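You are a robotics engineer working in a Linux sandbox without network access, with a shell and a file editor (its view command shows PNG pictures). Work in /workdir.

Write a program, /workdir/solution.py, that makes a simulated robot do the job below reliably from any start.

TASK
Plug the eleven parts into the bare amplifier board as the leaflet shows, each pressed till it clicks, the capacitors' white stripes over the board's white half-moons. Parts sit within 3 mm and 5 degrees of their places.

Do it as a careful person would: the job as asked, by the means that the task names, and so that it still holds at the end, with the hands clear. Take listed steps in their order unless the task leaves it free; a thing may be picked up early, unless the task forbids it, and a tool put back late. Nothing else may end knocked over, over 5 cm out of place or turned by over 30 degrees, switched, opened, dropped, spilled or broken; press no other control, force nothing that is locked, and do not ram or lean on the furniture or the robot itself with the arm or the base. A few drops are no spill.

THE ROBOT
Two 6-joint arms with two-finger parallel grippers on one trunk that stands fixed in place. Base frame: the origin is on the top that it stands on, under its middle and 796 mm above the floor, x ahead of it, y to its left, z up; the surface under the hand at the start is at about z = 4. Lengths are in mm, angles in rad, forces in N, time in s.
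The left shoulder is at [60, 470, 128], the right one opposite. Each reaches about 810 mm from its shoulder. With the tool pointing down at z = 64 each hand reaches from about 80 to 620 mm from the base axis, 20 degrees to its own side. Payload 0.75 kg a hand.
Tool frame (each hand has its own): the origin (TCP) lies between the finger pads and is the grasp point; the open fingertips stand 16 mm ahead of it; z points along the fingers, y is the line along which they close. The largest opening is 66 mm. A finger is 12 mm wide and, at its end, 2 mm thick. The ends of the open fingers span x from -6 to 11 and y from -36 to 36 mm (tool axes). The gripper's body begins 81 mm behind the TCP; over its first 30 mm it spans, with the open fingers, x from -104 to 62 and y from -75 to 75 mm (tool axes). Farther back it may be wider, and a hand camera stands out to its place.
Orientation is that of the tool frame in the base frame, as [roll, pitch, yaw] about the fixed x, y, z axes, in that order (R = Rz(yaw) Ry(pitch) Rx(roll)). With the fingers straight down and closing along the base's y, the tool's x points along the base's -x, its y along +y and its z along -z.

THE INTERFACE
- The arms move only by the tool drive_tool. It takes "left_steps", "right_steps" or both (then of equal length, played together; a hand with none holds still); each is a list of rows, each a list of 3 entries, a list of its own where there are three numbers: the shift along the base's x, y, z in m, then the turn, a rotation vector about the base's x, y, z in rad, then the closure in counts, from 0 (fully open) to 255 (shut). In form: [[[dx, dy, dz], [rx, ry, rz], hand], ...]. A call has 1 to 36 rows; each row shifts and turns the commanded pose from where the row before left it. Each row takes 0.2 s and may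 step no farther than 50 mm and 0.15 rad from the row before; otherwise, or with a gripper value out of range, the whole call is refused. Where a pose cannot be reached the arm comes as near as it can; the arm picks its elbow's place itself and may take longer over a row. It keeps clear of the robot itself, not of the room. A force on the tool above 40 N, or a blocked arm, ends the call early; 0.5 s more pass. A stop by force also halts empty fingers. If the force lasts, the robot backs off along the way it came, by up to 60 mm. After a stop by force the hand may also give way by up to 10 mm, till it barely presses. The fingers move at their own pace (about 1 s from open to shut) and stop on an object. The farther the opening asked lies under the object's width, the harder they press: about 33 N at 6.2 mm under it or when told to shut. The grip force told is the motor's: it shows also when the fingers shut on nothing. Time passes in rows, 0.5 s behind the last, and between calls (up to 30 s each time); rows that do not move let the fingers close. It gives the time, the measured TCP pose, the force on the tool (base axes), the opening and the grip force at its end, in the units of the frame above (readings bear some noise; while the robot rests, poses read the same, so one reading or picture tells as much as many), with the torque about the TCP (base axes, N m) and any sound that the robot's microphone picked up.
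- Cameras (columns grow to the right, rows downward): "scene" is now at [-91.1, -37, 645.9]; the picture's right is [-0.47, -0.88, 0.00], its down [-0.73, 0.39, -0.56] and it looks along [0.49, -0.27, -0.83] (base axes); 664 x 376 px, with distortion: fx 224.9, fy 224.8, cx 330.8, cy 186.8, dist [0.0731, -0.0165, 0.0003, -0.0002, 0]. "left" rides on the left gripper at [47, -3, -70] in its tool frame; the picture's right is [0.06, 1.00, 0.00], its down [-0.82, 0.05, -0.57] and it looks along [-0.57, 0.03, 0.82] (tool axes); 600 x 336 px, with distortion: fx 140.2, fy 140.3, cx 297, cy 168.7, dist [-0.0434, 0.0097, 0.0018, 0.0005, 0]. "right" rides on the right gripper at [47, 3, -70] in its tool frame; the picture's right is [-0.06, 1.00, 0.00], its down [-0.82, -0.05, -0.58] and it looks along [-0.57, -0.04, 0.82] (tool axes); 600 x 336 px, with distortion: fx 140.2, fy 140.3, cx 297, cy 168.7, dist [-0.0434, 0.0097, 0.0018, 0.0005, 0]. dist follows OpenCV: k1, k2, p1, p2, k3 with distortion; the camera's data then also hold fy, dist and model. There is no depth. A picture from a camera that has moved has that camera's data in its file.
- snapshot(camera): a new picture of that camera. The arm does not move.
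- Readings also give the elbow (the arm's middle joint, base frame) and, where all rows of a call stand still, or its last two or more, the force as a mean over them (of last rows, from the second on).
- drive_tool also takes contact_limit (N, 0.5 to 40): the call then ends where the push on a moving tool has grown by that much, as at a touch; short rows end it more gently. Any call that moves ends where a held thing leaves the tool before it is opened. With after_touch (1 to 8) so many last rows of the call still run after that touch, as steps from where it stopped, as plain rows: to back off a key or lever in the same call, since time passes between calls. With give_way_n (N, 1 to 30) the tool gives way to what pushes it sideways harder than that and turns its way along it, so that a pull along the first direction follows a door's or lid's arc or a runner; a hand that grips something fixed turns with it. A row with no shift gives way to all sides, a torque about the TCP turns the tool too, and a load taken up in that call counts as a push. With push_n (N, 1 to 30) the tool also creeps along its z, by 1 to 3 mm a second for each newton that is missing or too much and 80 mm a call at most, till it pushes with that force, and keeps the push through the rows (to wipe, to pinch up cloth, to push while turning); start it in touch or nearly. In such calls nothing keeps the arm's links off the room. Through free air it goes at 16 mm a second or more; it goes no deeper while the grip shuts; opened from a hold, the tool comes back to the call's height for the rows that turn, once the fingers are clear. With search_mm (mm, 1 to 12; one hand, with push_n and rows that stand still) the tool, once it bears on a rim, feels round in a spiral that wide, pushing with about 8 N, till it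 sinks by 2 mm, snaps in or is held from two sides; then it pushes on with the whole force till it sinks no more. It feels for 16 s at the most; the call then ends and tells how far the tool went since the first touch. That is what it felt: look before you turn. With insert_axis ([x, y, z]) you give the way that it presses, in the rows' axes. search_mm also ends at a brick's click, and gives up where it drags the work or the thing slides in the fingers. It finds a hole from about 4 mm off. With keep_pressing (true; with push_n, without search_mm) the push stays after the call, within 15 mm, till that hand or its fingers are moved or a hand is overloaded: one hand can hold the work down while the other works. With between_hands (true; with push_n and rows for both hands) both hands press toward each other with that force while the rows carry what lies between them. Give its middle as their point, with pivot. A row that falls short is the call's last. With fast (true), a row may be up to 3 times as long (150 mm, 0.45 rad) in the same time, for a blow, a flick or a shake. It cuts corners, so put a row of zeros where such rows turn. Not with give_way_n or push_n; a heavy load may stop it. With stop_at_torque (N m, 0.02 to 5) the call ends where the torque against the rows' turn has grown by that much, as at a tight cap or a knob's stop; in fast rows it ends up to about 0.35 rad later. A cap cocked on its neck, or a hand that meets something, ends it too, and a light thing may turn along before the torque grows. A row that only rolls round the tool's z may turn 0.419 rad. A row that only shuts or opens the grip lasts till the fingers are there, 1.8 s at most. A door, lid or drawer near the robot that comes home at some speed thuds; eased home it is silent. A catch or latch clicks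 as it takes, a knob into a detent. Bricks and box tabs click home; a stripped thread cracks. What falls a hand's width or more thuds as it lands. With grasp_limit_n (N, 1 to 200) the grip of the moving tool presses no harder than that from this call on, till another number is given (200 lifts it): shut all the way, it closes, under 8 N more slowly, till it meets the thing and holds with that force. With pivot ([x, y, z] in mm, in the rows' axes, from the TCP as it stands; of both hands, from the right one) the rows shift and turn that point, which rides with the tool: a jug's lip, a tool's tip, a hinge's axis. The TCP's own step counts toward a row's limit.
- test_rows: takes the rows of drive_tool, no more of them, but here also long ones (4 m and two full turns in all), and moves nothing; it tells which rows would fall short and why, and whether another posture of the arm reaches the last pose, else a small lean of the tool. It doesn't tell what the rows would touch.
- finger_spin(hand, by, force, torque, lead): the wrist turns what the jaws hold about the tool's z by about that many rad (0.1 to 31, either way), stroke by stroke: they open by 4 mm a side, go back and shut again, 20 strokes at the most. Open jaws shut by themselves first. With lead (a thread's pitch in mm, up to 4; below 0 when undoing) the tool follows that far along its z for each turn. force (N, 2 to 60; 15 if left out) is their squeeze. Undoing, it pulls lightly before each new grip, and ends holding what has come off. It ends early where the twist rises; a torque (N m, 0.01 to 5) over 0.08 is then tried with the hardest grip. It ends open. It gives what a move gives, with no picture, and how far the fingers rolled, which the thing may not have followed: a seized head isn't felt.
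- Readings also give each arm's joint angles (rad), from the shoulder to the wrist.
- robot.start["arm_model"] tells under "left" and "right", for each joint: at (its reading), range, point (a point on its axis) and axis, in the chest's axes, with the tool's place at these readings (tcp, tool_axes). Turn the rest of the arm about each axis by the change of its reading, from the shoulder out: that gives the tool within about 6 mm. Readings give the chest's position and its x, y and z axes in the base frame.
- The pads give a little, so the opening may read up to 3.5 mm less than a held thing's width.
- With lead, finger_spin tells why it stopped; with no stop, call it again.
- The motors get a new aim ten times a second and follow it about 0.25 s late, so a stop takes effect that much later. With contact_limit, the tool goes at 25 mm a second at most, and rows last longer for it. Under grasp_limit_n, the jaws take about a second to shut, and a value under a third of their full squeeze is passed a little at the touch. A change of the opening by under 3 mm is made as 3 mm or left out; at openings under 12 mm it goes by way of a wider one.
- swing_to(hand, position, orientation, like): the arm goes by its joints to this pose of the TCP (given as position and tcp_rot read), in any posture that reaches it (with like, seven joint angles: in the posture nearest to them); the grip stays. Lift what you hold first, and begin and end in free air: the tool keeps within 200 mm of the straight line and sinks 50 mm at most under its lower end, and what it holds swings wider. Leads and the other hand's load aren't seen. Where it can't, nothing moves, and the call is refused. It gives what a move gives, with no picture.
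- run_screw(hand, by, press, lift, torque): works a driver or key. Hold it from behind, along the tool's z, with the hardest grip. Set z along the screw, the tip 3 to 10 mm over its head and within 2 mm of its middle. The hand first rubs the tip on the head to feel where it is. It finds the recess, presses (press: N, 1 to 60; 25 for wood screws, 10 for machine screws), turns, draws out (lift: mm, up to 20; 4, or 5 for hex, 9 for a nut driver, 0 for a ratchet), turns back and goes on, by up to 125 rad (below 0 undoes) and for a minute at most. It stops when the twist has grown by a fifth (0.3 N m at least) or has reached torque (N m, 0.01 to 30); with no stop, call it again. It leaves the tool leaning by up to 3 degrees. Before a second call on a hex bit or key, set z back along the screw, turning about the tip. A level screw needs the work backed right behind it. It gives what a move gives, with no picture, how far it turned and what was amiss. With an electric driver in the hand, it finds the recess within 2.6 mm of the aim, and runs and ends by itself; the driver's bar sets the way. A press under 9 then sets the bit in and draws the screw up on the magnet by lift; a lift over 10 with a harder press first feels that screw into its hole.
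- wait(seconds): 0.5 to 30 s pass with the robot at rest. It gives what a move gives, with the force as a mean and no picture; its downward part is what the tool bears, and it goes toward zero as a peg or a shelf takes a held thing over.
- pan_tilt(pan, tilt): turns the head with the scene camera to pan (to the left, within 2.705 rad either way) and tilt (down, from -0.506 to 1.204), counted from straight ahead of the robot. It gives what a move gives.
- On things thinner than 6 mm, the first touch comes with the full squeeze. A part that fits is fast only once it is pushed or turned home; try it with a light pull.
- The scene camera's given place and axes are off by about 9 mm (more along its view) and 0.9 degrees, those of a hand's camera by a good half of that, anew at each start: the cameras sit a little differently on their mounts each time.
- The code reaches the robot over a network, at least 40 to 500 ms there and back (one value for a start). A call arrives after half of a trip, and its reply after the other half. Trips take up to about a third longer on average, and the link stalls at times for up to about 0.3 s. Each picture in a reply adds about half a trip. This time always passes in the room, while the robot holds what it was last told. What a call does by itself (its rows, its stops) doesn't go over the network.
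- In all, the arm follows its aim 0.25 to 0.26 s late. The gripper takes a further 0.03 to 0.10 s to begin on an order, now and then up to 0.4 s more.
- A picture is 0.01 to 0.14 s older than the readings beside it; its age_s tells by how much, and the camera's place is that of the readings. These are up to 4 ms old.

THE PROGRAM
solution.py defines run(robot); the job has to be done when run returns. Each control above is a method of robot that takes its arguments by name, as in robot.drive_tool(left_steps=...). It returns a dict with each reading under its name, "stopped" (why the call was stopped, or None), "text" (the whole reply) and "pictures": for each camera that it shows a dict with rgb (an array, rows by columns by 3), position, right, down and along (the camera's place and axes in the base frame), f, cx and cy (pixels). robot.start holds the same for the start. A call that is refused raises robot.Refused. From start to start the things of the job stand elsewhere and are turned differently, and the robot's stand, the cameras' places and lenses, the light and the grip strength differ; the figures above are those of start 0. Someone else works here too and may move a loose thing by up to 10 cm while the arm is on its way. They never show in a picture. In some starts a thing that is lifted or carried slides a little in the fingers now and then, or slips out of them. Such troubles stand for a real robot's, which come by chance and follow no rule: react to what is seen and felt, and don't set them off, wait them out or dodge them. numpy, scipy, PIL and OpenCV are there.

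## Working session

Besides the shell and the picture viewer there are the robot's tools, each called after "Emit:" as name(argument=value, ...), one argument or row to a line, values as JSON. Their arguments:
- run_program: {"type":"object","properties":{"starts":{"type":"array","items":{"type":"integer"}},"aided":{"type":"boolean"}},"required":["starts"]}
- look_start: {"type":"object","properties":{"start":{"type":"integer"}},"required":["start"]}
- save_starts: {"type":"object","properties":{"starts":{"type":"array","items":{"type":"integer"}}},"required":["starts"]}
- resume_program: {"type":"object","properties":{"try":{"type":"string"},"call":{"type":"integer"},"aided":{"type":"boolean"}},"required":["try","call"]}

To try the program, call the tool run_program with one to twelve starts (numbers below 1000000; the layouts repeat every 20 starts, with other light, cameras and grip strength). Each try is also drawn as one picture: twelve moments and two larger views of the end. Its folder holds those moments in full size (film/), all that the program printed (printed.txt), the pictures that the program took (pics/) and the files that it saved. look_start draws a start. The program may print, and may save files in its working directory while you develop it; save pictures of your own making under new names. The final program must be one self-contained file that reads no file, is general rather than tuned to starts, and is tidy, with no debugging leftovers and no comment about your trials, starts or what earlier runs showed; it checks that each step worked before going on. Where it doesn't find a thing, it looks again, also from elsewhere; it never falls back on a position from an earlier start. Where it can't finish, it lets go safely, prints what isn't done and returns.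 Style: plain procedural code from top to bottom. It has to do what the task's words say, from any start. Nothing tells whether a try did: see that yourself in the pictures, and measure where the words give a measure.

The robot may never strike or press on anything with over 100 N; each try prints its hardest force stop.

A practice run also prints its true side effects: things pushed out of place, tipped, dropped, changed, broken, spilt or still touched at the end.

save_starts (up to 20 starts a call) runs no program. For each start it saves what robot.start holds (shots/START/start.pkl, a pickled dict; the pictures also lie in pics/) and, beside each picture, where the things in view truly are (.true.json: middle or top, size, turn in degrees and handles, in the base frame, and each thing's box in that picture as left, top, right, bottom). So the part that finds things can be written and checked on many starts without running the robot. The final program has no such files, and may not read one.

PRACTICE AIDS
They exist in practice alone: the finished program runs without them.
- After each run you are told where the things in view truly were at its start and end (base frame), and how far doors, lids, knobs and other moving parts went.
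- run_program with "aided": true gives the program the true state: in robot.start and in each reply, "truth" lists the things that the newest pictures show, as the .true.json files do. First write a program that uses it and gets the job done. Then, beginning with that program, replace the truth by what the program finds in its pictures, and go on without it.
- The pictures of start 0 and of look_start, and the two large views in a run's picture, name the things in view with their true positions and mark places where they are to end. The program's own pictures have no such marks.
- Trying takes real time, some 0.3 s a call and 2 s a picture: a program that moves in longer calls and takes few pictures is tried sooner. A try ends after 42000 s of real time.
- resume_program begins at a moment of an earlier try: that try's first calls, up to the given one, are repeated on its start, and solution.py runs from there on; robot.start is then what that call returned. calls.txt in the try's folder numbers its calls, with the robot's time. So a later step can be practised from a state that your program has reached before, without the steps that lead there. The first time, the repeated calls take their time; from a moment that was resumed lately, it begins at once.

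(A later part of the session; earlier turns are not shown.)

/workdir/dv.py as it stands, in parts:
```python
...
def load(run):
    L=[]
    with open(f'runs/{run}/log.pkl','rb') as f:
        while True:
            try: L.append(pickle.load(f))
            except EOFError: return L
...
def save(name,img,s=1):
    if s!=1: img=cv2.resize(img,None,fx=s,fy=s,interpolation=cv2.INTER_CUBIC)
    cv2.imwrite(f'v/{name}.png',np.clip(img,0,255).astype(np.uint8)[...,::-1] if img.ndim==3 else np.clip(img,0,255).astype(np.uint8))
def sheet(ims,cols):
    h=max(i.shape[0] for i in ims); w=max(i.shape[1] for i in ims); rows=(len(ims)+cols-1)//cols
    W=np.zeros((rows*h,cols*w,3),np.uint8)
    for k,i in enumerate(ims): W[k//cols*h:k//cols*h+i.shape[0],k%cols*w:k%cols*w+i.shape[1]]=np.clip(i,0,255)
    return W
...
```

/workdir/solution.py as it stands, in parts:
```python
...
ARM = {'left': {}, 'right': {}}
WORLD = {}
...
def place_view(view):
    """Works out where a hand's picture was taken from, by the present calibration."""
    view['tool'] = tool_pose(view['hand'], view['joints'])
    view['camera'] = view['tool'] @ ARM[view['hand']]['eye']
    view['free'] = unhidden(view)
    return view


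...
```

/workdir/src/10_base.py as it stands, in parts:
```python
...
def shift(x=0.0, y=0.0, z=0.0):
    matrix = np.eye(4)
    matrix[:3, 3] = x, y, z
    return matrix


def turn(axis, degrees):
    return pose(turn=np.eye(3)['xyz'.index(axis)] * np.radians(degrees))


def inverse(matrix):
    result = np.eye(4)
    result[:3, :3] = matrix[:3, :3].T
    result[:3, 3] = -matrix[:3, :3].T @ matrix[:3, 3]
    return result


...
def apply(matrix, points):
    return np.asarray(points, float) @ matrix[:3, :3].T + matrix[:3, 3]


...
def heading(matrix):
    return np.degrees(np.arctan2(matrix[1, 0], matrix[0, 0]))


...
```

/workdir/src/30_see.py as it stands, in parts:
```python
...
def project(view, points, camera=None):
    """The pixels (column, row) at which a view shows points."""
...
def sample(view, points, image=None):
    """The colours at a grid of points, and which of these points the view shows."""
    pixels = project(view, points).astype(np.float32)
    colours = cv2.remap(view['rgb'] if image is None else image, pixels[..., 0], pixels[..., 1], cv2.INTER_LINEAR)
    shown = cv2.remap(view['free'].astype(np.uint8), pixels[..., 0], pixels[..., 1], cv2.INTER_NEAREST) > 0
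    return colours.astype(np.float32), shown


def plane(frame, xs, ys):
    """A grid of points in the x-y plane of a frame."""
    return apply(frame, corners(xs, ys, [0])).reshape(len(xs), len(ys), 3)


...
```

View /workdir/start0/pics/000_scene.png

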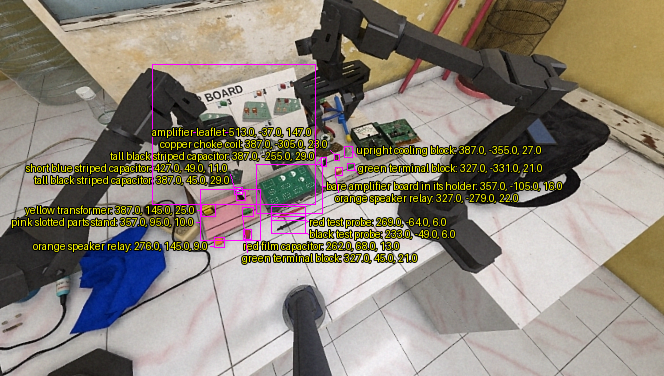

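```bash
cd /workdir && cat > ds.py <<'EOF'
import pickle, sys, numpy as np, cv2
import solution as S
from dv import save, sheet
np.set_printoptions(precision=2,suppress=True,linewidth=200)
def restore(n, run='008'):
    A,W,views,truth=pickle.load(open(f'runs/{run}_start{n}/state.pkl','rb'))
    for h in S.HANDS: S.ARM[h].clear(); S.ARM[h].update(A[h])
    S.WORLD.clear(); S.WORLD.update(W)
    for v in views: S.place_view(v)
    return views,truth
EOF
python - <<'EOF'
from ds import *
for n in (24,31,40,22,43,28):
    views,truth=restore(n)
    print(n,[ (v['hand'][0],v['tag'][:14]) for v in views if v['tag']!='cal'][:3], len(views))
    for t in truth:
        if t.get('tilt',0)>5: print('   ',{k:t[k] for k in t if k not in('box',)})
views,truth=restore(24)
print(truth[0])
save('a',sheet([v['rgb'] for v in views if v['tag']=='survey'],3))
EOF
```

```text
24 [('r', 'survey'), ('r', 'survey'), ('r', 'survey')] 46
    {'name': 'yellow transformer', 'centre': [274.0, 27.0, 12.0], 'size': [30.0, 24.0, 30.0], 'yaw': -105.0, 'tilt': 90, 'foot_top_z': [0.0, 24.0]}
    {'name': 'red film capacitor', 'centre': [332.0, 5.0, 10.0], 'size': [23.0, 12.0, 25.0], 'yaw': -103.0, 'tilt': 90, 'foot_top_z': [4.0, 16.0]}
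    {'name': 'short blue striped capacitor', 'centre': [385.0, 11.0, 10.0], 'size': [13.0, 13.0, 28.0], 'yaw': -101.0, 'tilt': 90, 'foot_top_z': [3.0, 18.0]}
    {'name': 'green terminal block', 'centre': [286.0, 71.0, 10.0], 'size': [24.0, 12.0, 22.0], 'yaw': 95.0, 'tilt': 90, 'foot_top_z': [4.0, 16.0]}
31 [('r', 'survey'), ('r', 'survey'), ('r', 'survey')] 46
    {'name': 'tall black striped capacitor', 'centre': [227.0, 71.0, 9.0], 'size': [18.0, 18.0, 37.0], 'yaw': 164.0, 'tilt': 90, 'foot_top_z': [-3.0, 21.0]}
    {'name': 'short blue striped capacitor', 'centre': [429.0, 76.0, 11.0], 'size': [13.0, 13.0, 28.0], 'yaw': -80.0, 'tilt': 90, 'foot_top_z': [4.0, 17.0]}
    {'name': 'orange speaker relay', 'centre': [259.0, 105.0, 8.0], 'size': [19.0, 16.0, 24.0], 'yaw': -22.0, 'tilt': 90, 'foot_top_z': [0.0, 16.0]}
40 [('r', 'survey'), ('r', 'survey'), ('r', 'survey')] 46
    {'name': 'red film capacitor', 'centre': [262.0, 68.0, 13.0], 'size': [23.0, 12.0, 25.0], 'yaw': -25.0, 'tilt': 180, 'foot_top_z': [0.0, 25.0]}
    {'name': 'short blue striped capacitor', 'centre': [427.0, 49.0, 11.0], 'size': [13.0, 13.0, 28.0], 'yaw': 116.0, 'tilt': 90, 'foot_top_z': [4.0, 17.0]}
    {'name': 'orange speaker relay', 'centre': [276.0, 145.0, 9.0], 'size': [19.0, 16.0, 24.0], 'yaw': 88.0, 'tilt': 75, 'foot_top_z': [-1.0, 20.0]}
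22 [('r', 'survey'), ('r', 'survey'), ('r', 'survey')] 44
    {'name': 'tall black striped capacitor', 'centre': [282.0, 85.0, 12.0], 'size': [18.0, 18.0, 37.0], 'yaw': -125.0, 'tilt': 99, 'foot_top_z': [0.0, 24.0]}
43 [('r', 'survey'), ('r', 'survey'), ('r', 'survey')] 43
    {'name': 'red film capacitor', 'centre': [269.0, 32.0, 13.0], 'size': [23.0, 12.0, 25.0], 'yaw': -99.0, 'tilt': 180, 'foot_top_z': [0.0, 25.0]}
    {'name': 'short blue striped capacitor', 'centre': [239.0, -8.0, 7.0], 'size': [13.0, 13.0, 28.0], 'yaw': 82.0, 'tilt': 90, 'foot_top_z': [0.0, 13.0]}
28 [('r', 'survey'), ('r', 'survey'), ('r', 'survey')] 43
    {'name': 'red film capacitor', 'centre': [283.0, 55.0, 9.0], 'size': [23.0, 12.0, 25.0], 'yaw': -92.0, 'tilt': 105, 'foot_top_z': [0.0, 18.0]}
    {'name': 'short blue striped capacitor', 'centre': [239.0, 18.0, 7.0], 'size': [13.0, 13.0, 28.0], 'yaw': 147.0, 'tilt': 90, 'foot_top_z': [-2.0, 15.0]}
    {'name': 'green terminal block', 'centre': [296.0, -89.0, 10.0], 'size': [24.0, 12.0, 22.0], 'yaw': -18.0, 'tilt': 90, 'foot_top_z': [4.0, 16.0]}
{'name': 'bare amplifier board in its holder', 'centre': [357.0, -105.0, 16.0], 'size': [192.0, 122.0, 23.0], 'yaw': -90.0, 'tilt': 0, 'foot_top_z': [4.0, 27.0]}
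```

View /workdir/v/a.png

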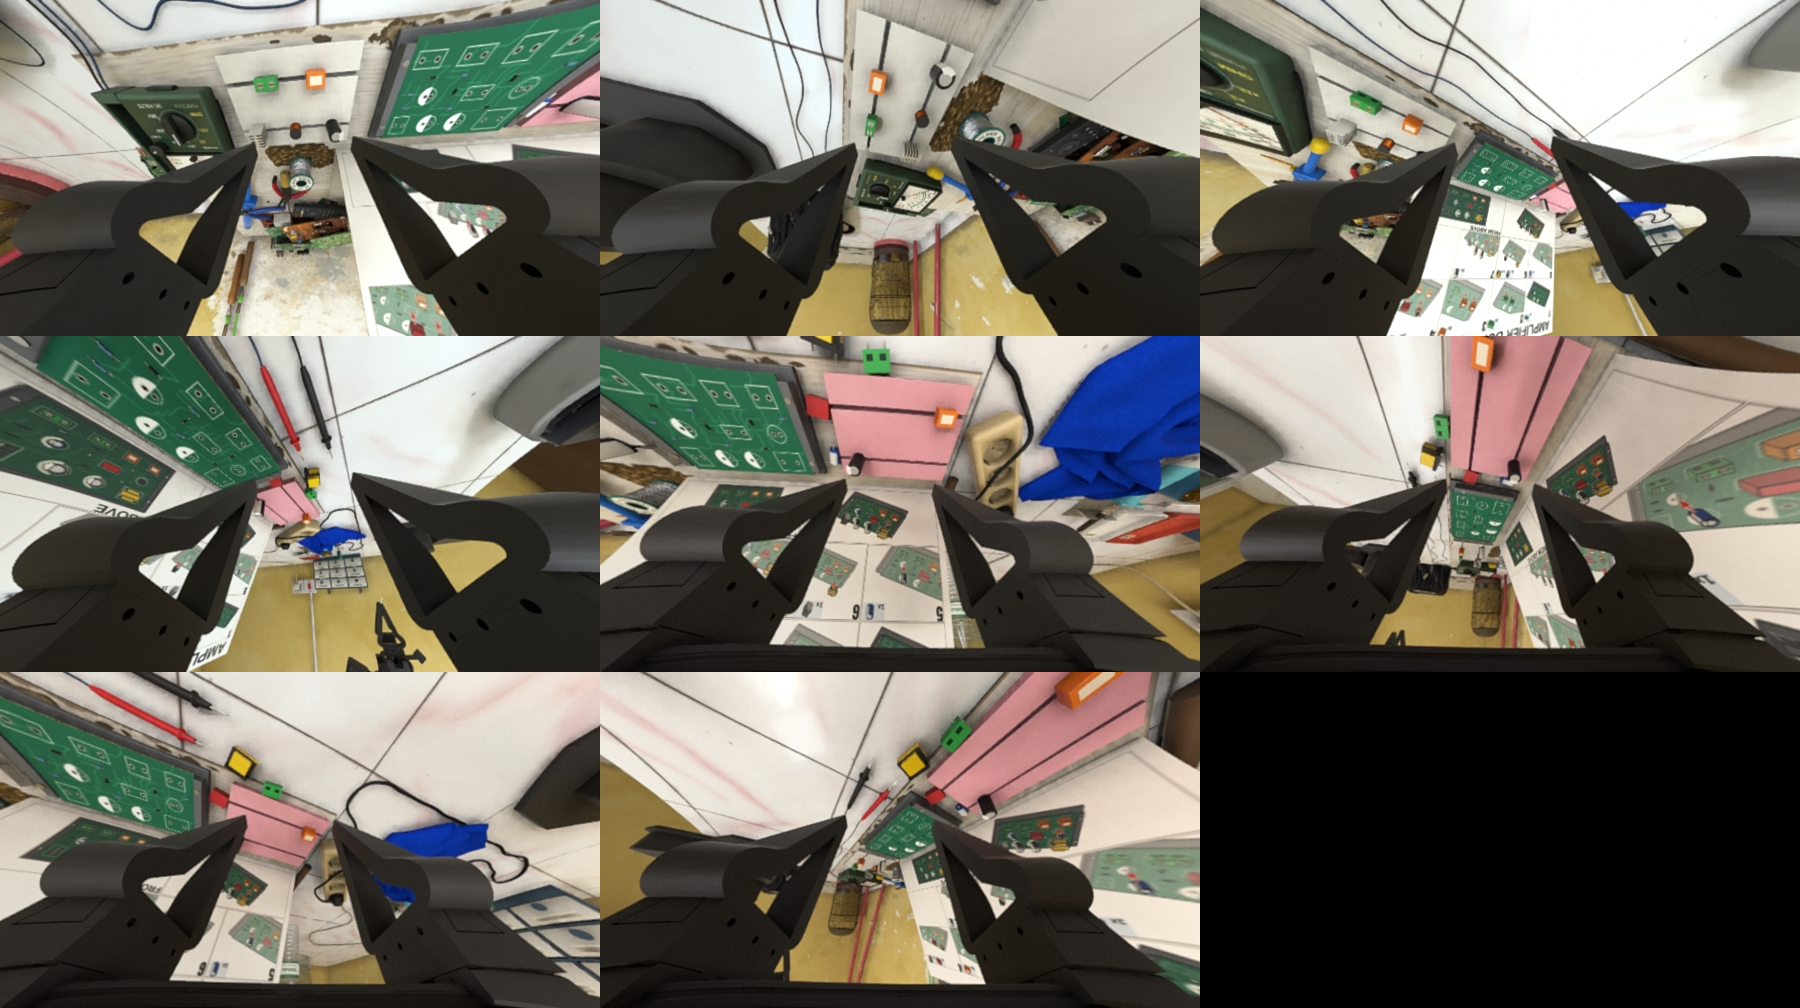

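```bash
cd /workdir && cat >> ds.py <<'EOF'
KINDS={'transformer':'transformer','film':'film capacitor','blue':'blue capacitor','tall':'tall capacitor','cooling':'cooler','choke':'choke','relay':'relay','terminal':'terminal'}
def kind(name):
    for k,v in KINDS.items():
        if k in name: return v
def true_parts(truth):
    tb=[t for t in truth if 'bare' in t['name']][0]
    T=S.shift(tb['centre'][0],tb['centre'][1],25)@S.turn('z',tb['yaw']+90)
    M=S.WORLD['board']@S.inverse(T)
    return [dict(t,kind=kind(t['name']),c=S.apply(M,t['centre']),dyaw=S.heading(M)) for t in truth if kind(t['name'])],M
def rect(v,c,half=26,n=240):
    C=v['camera'][:3,3]; z=c-C; z/=np.linalg.norm(z); x=np.cross(z,[0,0,1.]); 
    x/=np.linalg.norm(x); y=np.cross(z,x)
    g=np.linspace(-half,half,n); P=c+g[None,:,None]*x+g[:,None,None]*y
    uv=S.project(v,P).astype(np.float32)
    return cv2.remap(v['rgb'],uv[...,0],uv[...,1],cv2.INTER_CUBIC)
EOF
python - <<'EOF'
from ds import *
ims=[]
for n in (24,31,40,22):
    views,truth=restore(n)
    P,M=true_parts(truth)
    for p in P:
        if p['kind'] in('transformer',):
            vs=sorted([v for v in views if 0<S.project(v,p['c'])[0]<599 and 0<S.project(v,p['c'])[1]<335 and v['free'][tuple(S.project(v,p['c']).astype(int)[::-1])]],key=lambda v:np.linalg.norm(v['camera'][:3,3]-p['c']))[:6]
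            ims+=[rect(v,p['c'],30,260) for v in vs]
save('a',sheet(ims,6))
EOF
```

```text
(no output)
```

View /workdir/v/a.png

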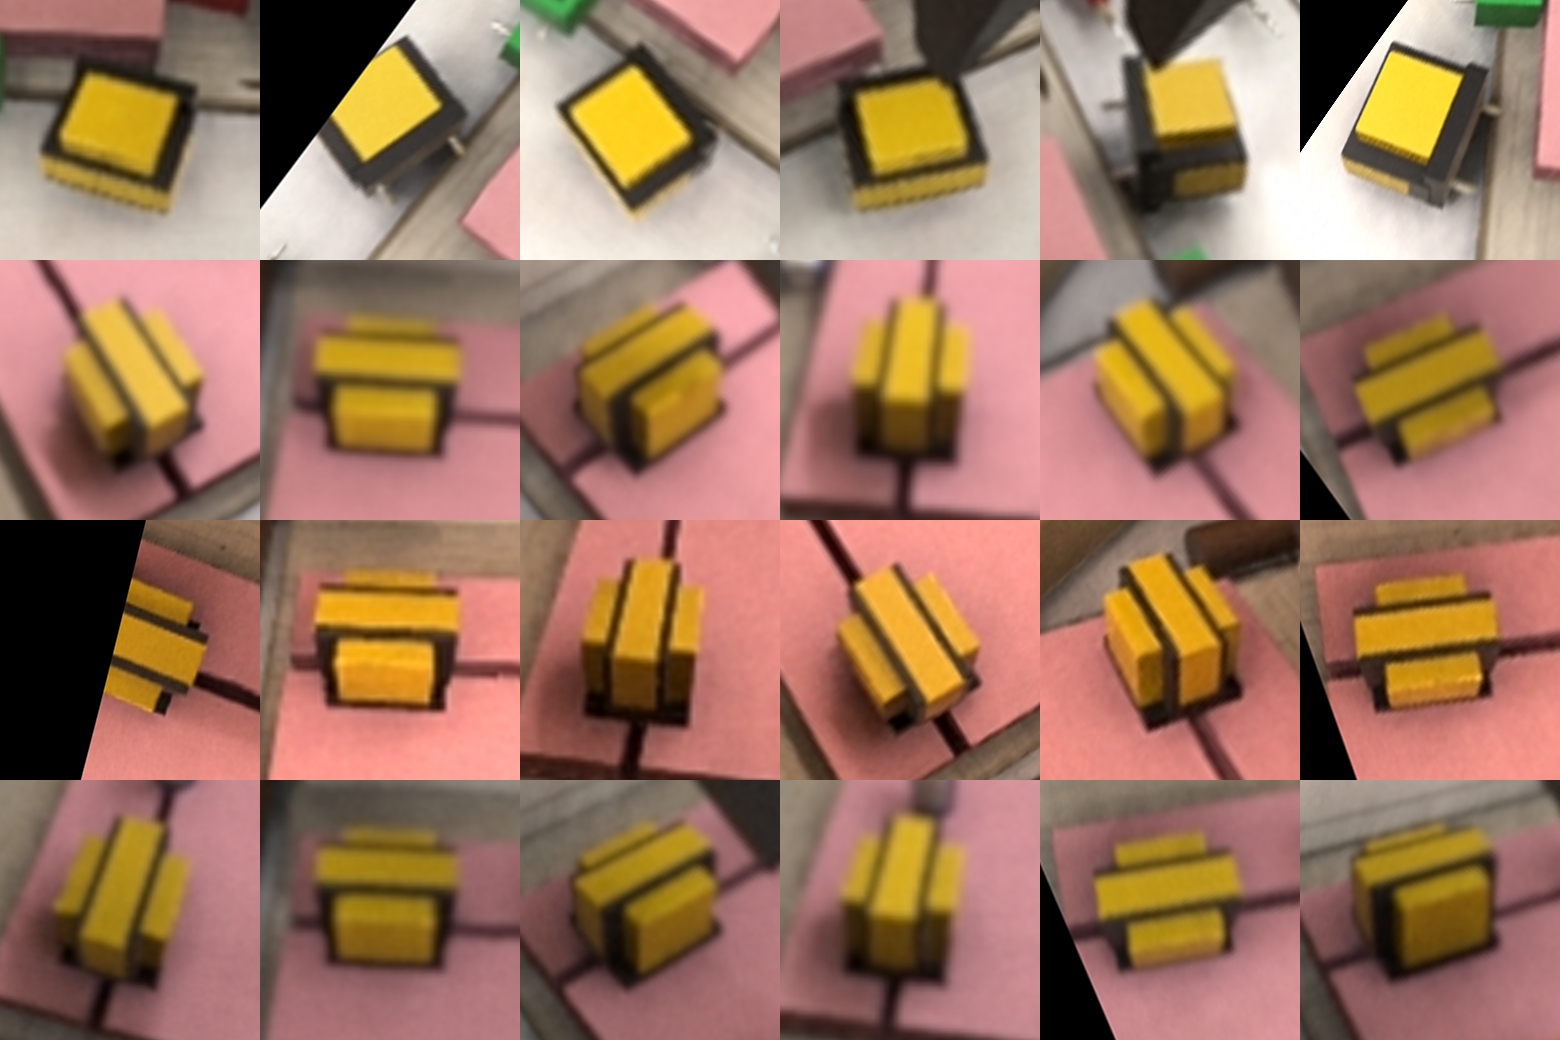

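```bash
cd /workdir && cat >> ds.py <<'EOF'
def near(views,c,k=6):
    ok=[]
    for v in views:
        u=S.project(v,c)
        if 15<u[0]<585 and 12<u[1]<320 and v['free'][int(u[1]),int(u[0])] and S.apply(S.inverse(v['camera']),c)[2]>0: ok.append(v)
    return sorted(ok,key=lambda v:np.linalg.norm(v['camera'][:3,3]-c))[:k]
EOF
python - <<'EOF'
from ds import *
ims=[]
for n,k,f in ((24,'blue capacitor',1),(31,'tall capacitor',1),(22,'tall capacitor',1),(43,'blue capacitor',1),(40,'blue capacitor',1),(22,'blue capacitor',0),(40,'tall capacitor',0)):
    views,truth=restore(n)
    P,M=true_parts(truth)
    for p in P:
        if p['kind']==k and (p['tilt']>5)==f:
            vs=near(views,p['c'],7); ims+=[rect(v,p['c'],24,200) for v in vs]+[np.zeros((200,200,3))]*(7-len(vs)); break
save('a',sheet(ims,7))
EOF
```

```text
(no output)
```

View /workdir/v/a.png

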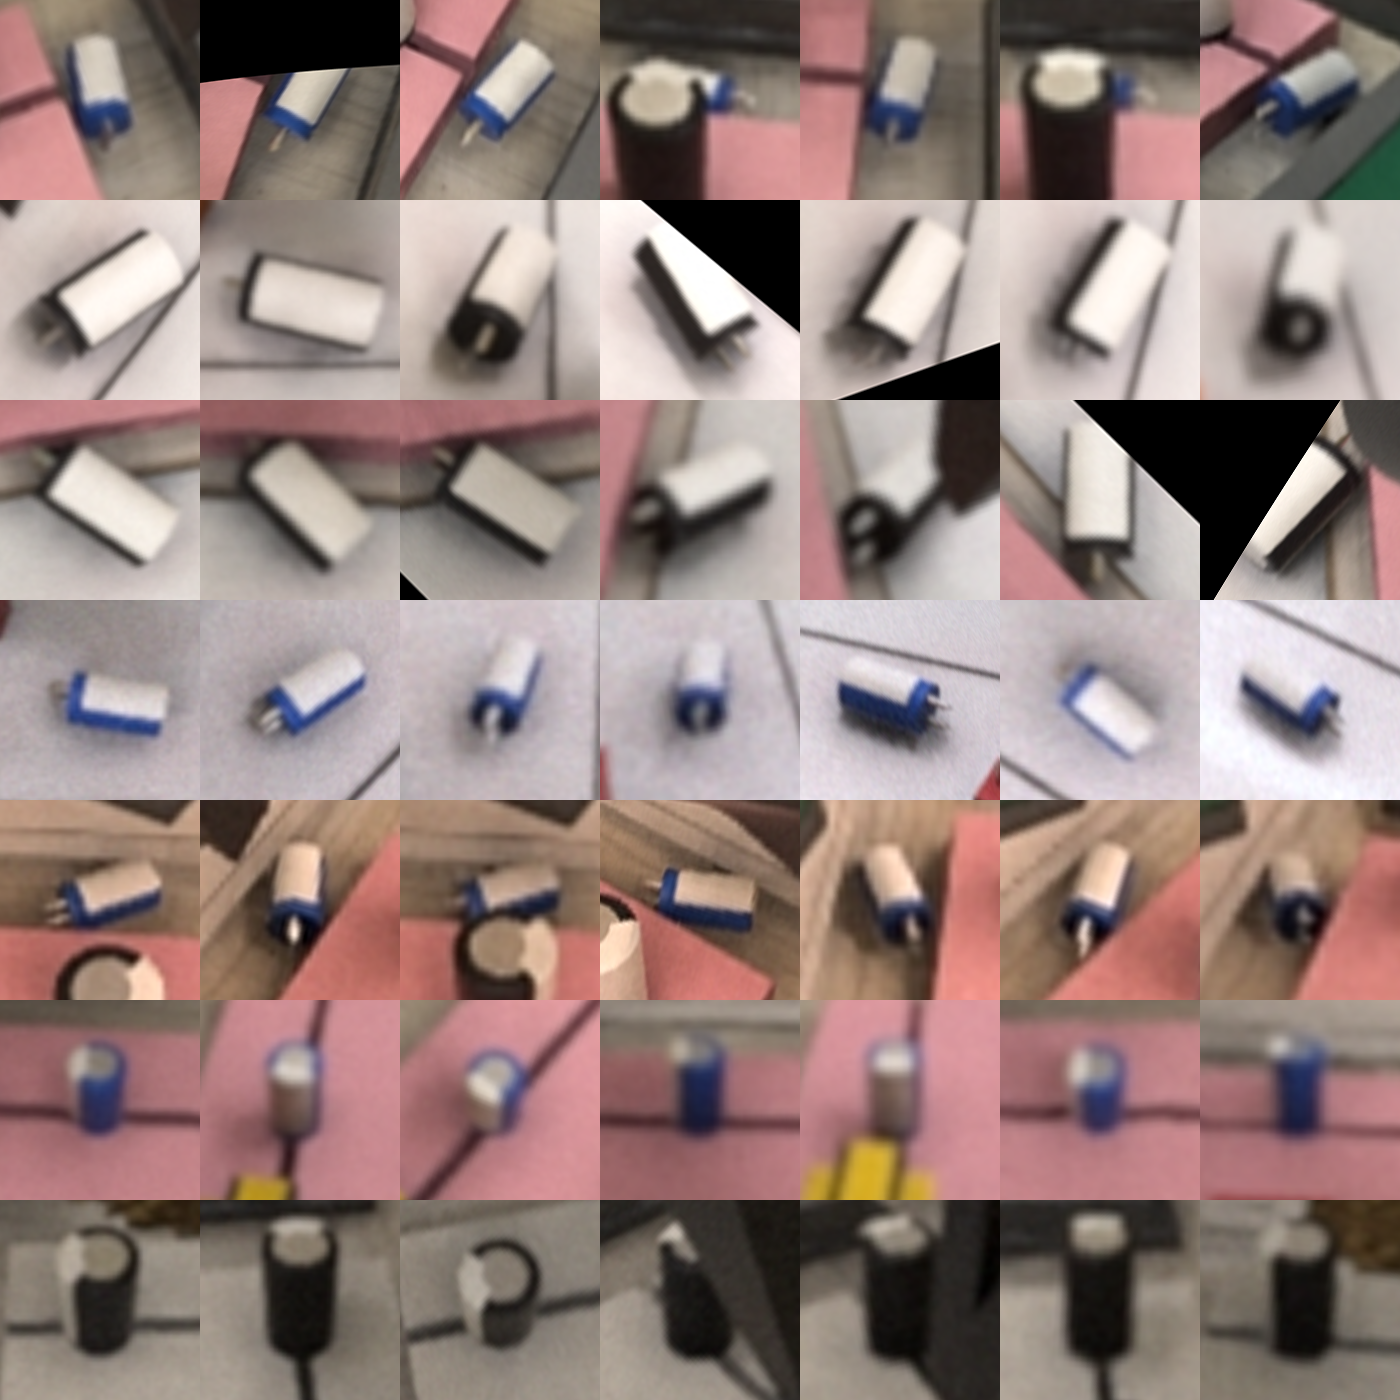

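```bash
cd /workdir && python - <<'EOF'
from ds import *
ims=[]
for n,k,f in ((24,'terminal',1),(28,'terminal',1),(40,'relay',1),(43,'film capacitor',1),(24,'film capacitor',1),(24,'choke',0),(40,'cooler',0)):
    views,truth=restore(n)
    P,M=true_parts(truth)
    for p in P:
        if p['kind']==k and (p['tilt']>5)==f:
            vs=near(views,p['c'],7); ims+=[rect(v,p['c'],22,200) for v in vs]+[np.zeros((200,200,3))]*(7-len(vs)); break
save('a',sheet(ims,7))
EOF
```

```text
(no output)
```

View /workdir/v/a.png

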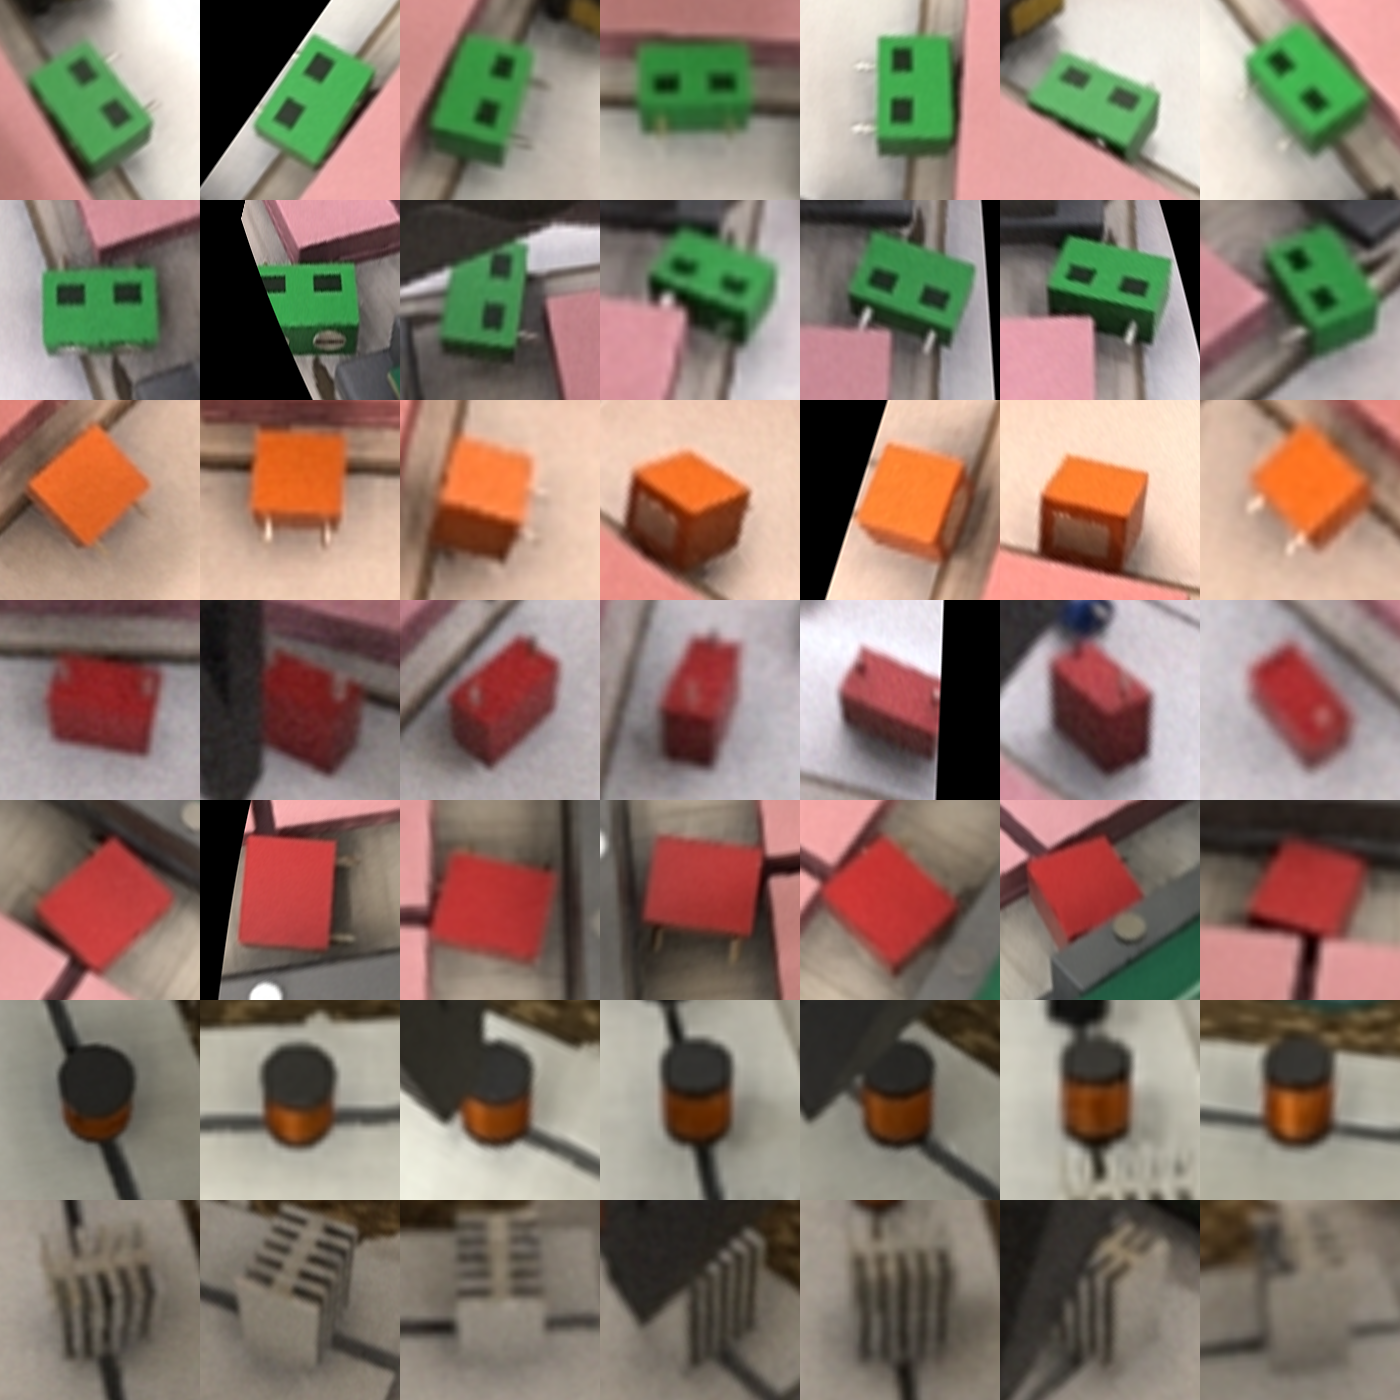

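```bash
cd /workdir
python - <<'EOF'
from ds import *
ims=[]
def white(v):
    px=v['rgb'][v['free']].astype(np.float32)[::7]
    lv=px.min(1); ok=(px.max(1)<253)
    px=px[ok]; lv=lv[ok]
    return np.median(px[lv>np.percentile(lv,75)],0)
for n in (24,40,28):
    views,truth=restore(n)
    print(n,[white(v).astype(int).tolist() for v in views[2::5]])
    B=S.WORLD['board']
    for z in (4,):
        G=S.plane(B@S.shift(z=z-25),np.arange(110,-230,-1.),np.arange(400,-400,-1.))
        st=[]
        for v in views:
            if v['tag'] not in('cal','survey'): continue
            c,sh=S.sample(v,G); d=G-v['camera'][:3,3]; r=np.linalg.norm(d,axis=-1)
            sh&=(-d[...,2]/r>0.5)&(r<400)&((d@v['camera'][:3,2])>0)
            c=c/white(v)*220; c[~sh]=np.nan; st.append(c)
        ims.append(np.nan_to_num(np.nanmedian(st,0)))
        ims.append(np.isfinite(st).sum(0)*25)
save('a',sheet(ims,2))
EOF
```

```text
24 [[221, 222, 215], [239, 239, 229], [239, 239, 230], [232, 234, 230], [237, 241, 237], [236, 200, 182], [220, 205, 189], [239, 231, 221], [231, 223, 213]]
40 [[169, 157, 146], [195, 186, 180], [199, 191, 184], [204, 196, 193], [200, 191, 184], [231, 167, 141], [227, 185, 159], [233, 199, 177], [229, 148, 136]]
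28 [[214, 204, 201], [228, 222, 224], [243, 236, 238], [231, 226, 228], [228, 223, 226], [227, 217, 218], [222, 215, 219], [225, 218, 222], [241, 232, 235]]<stdin>:20: RuntimeWarning: All-NaN slice encountered
```

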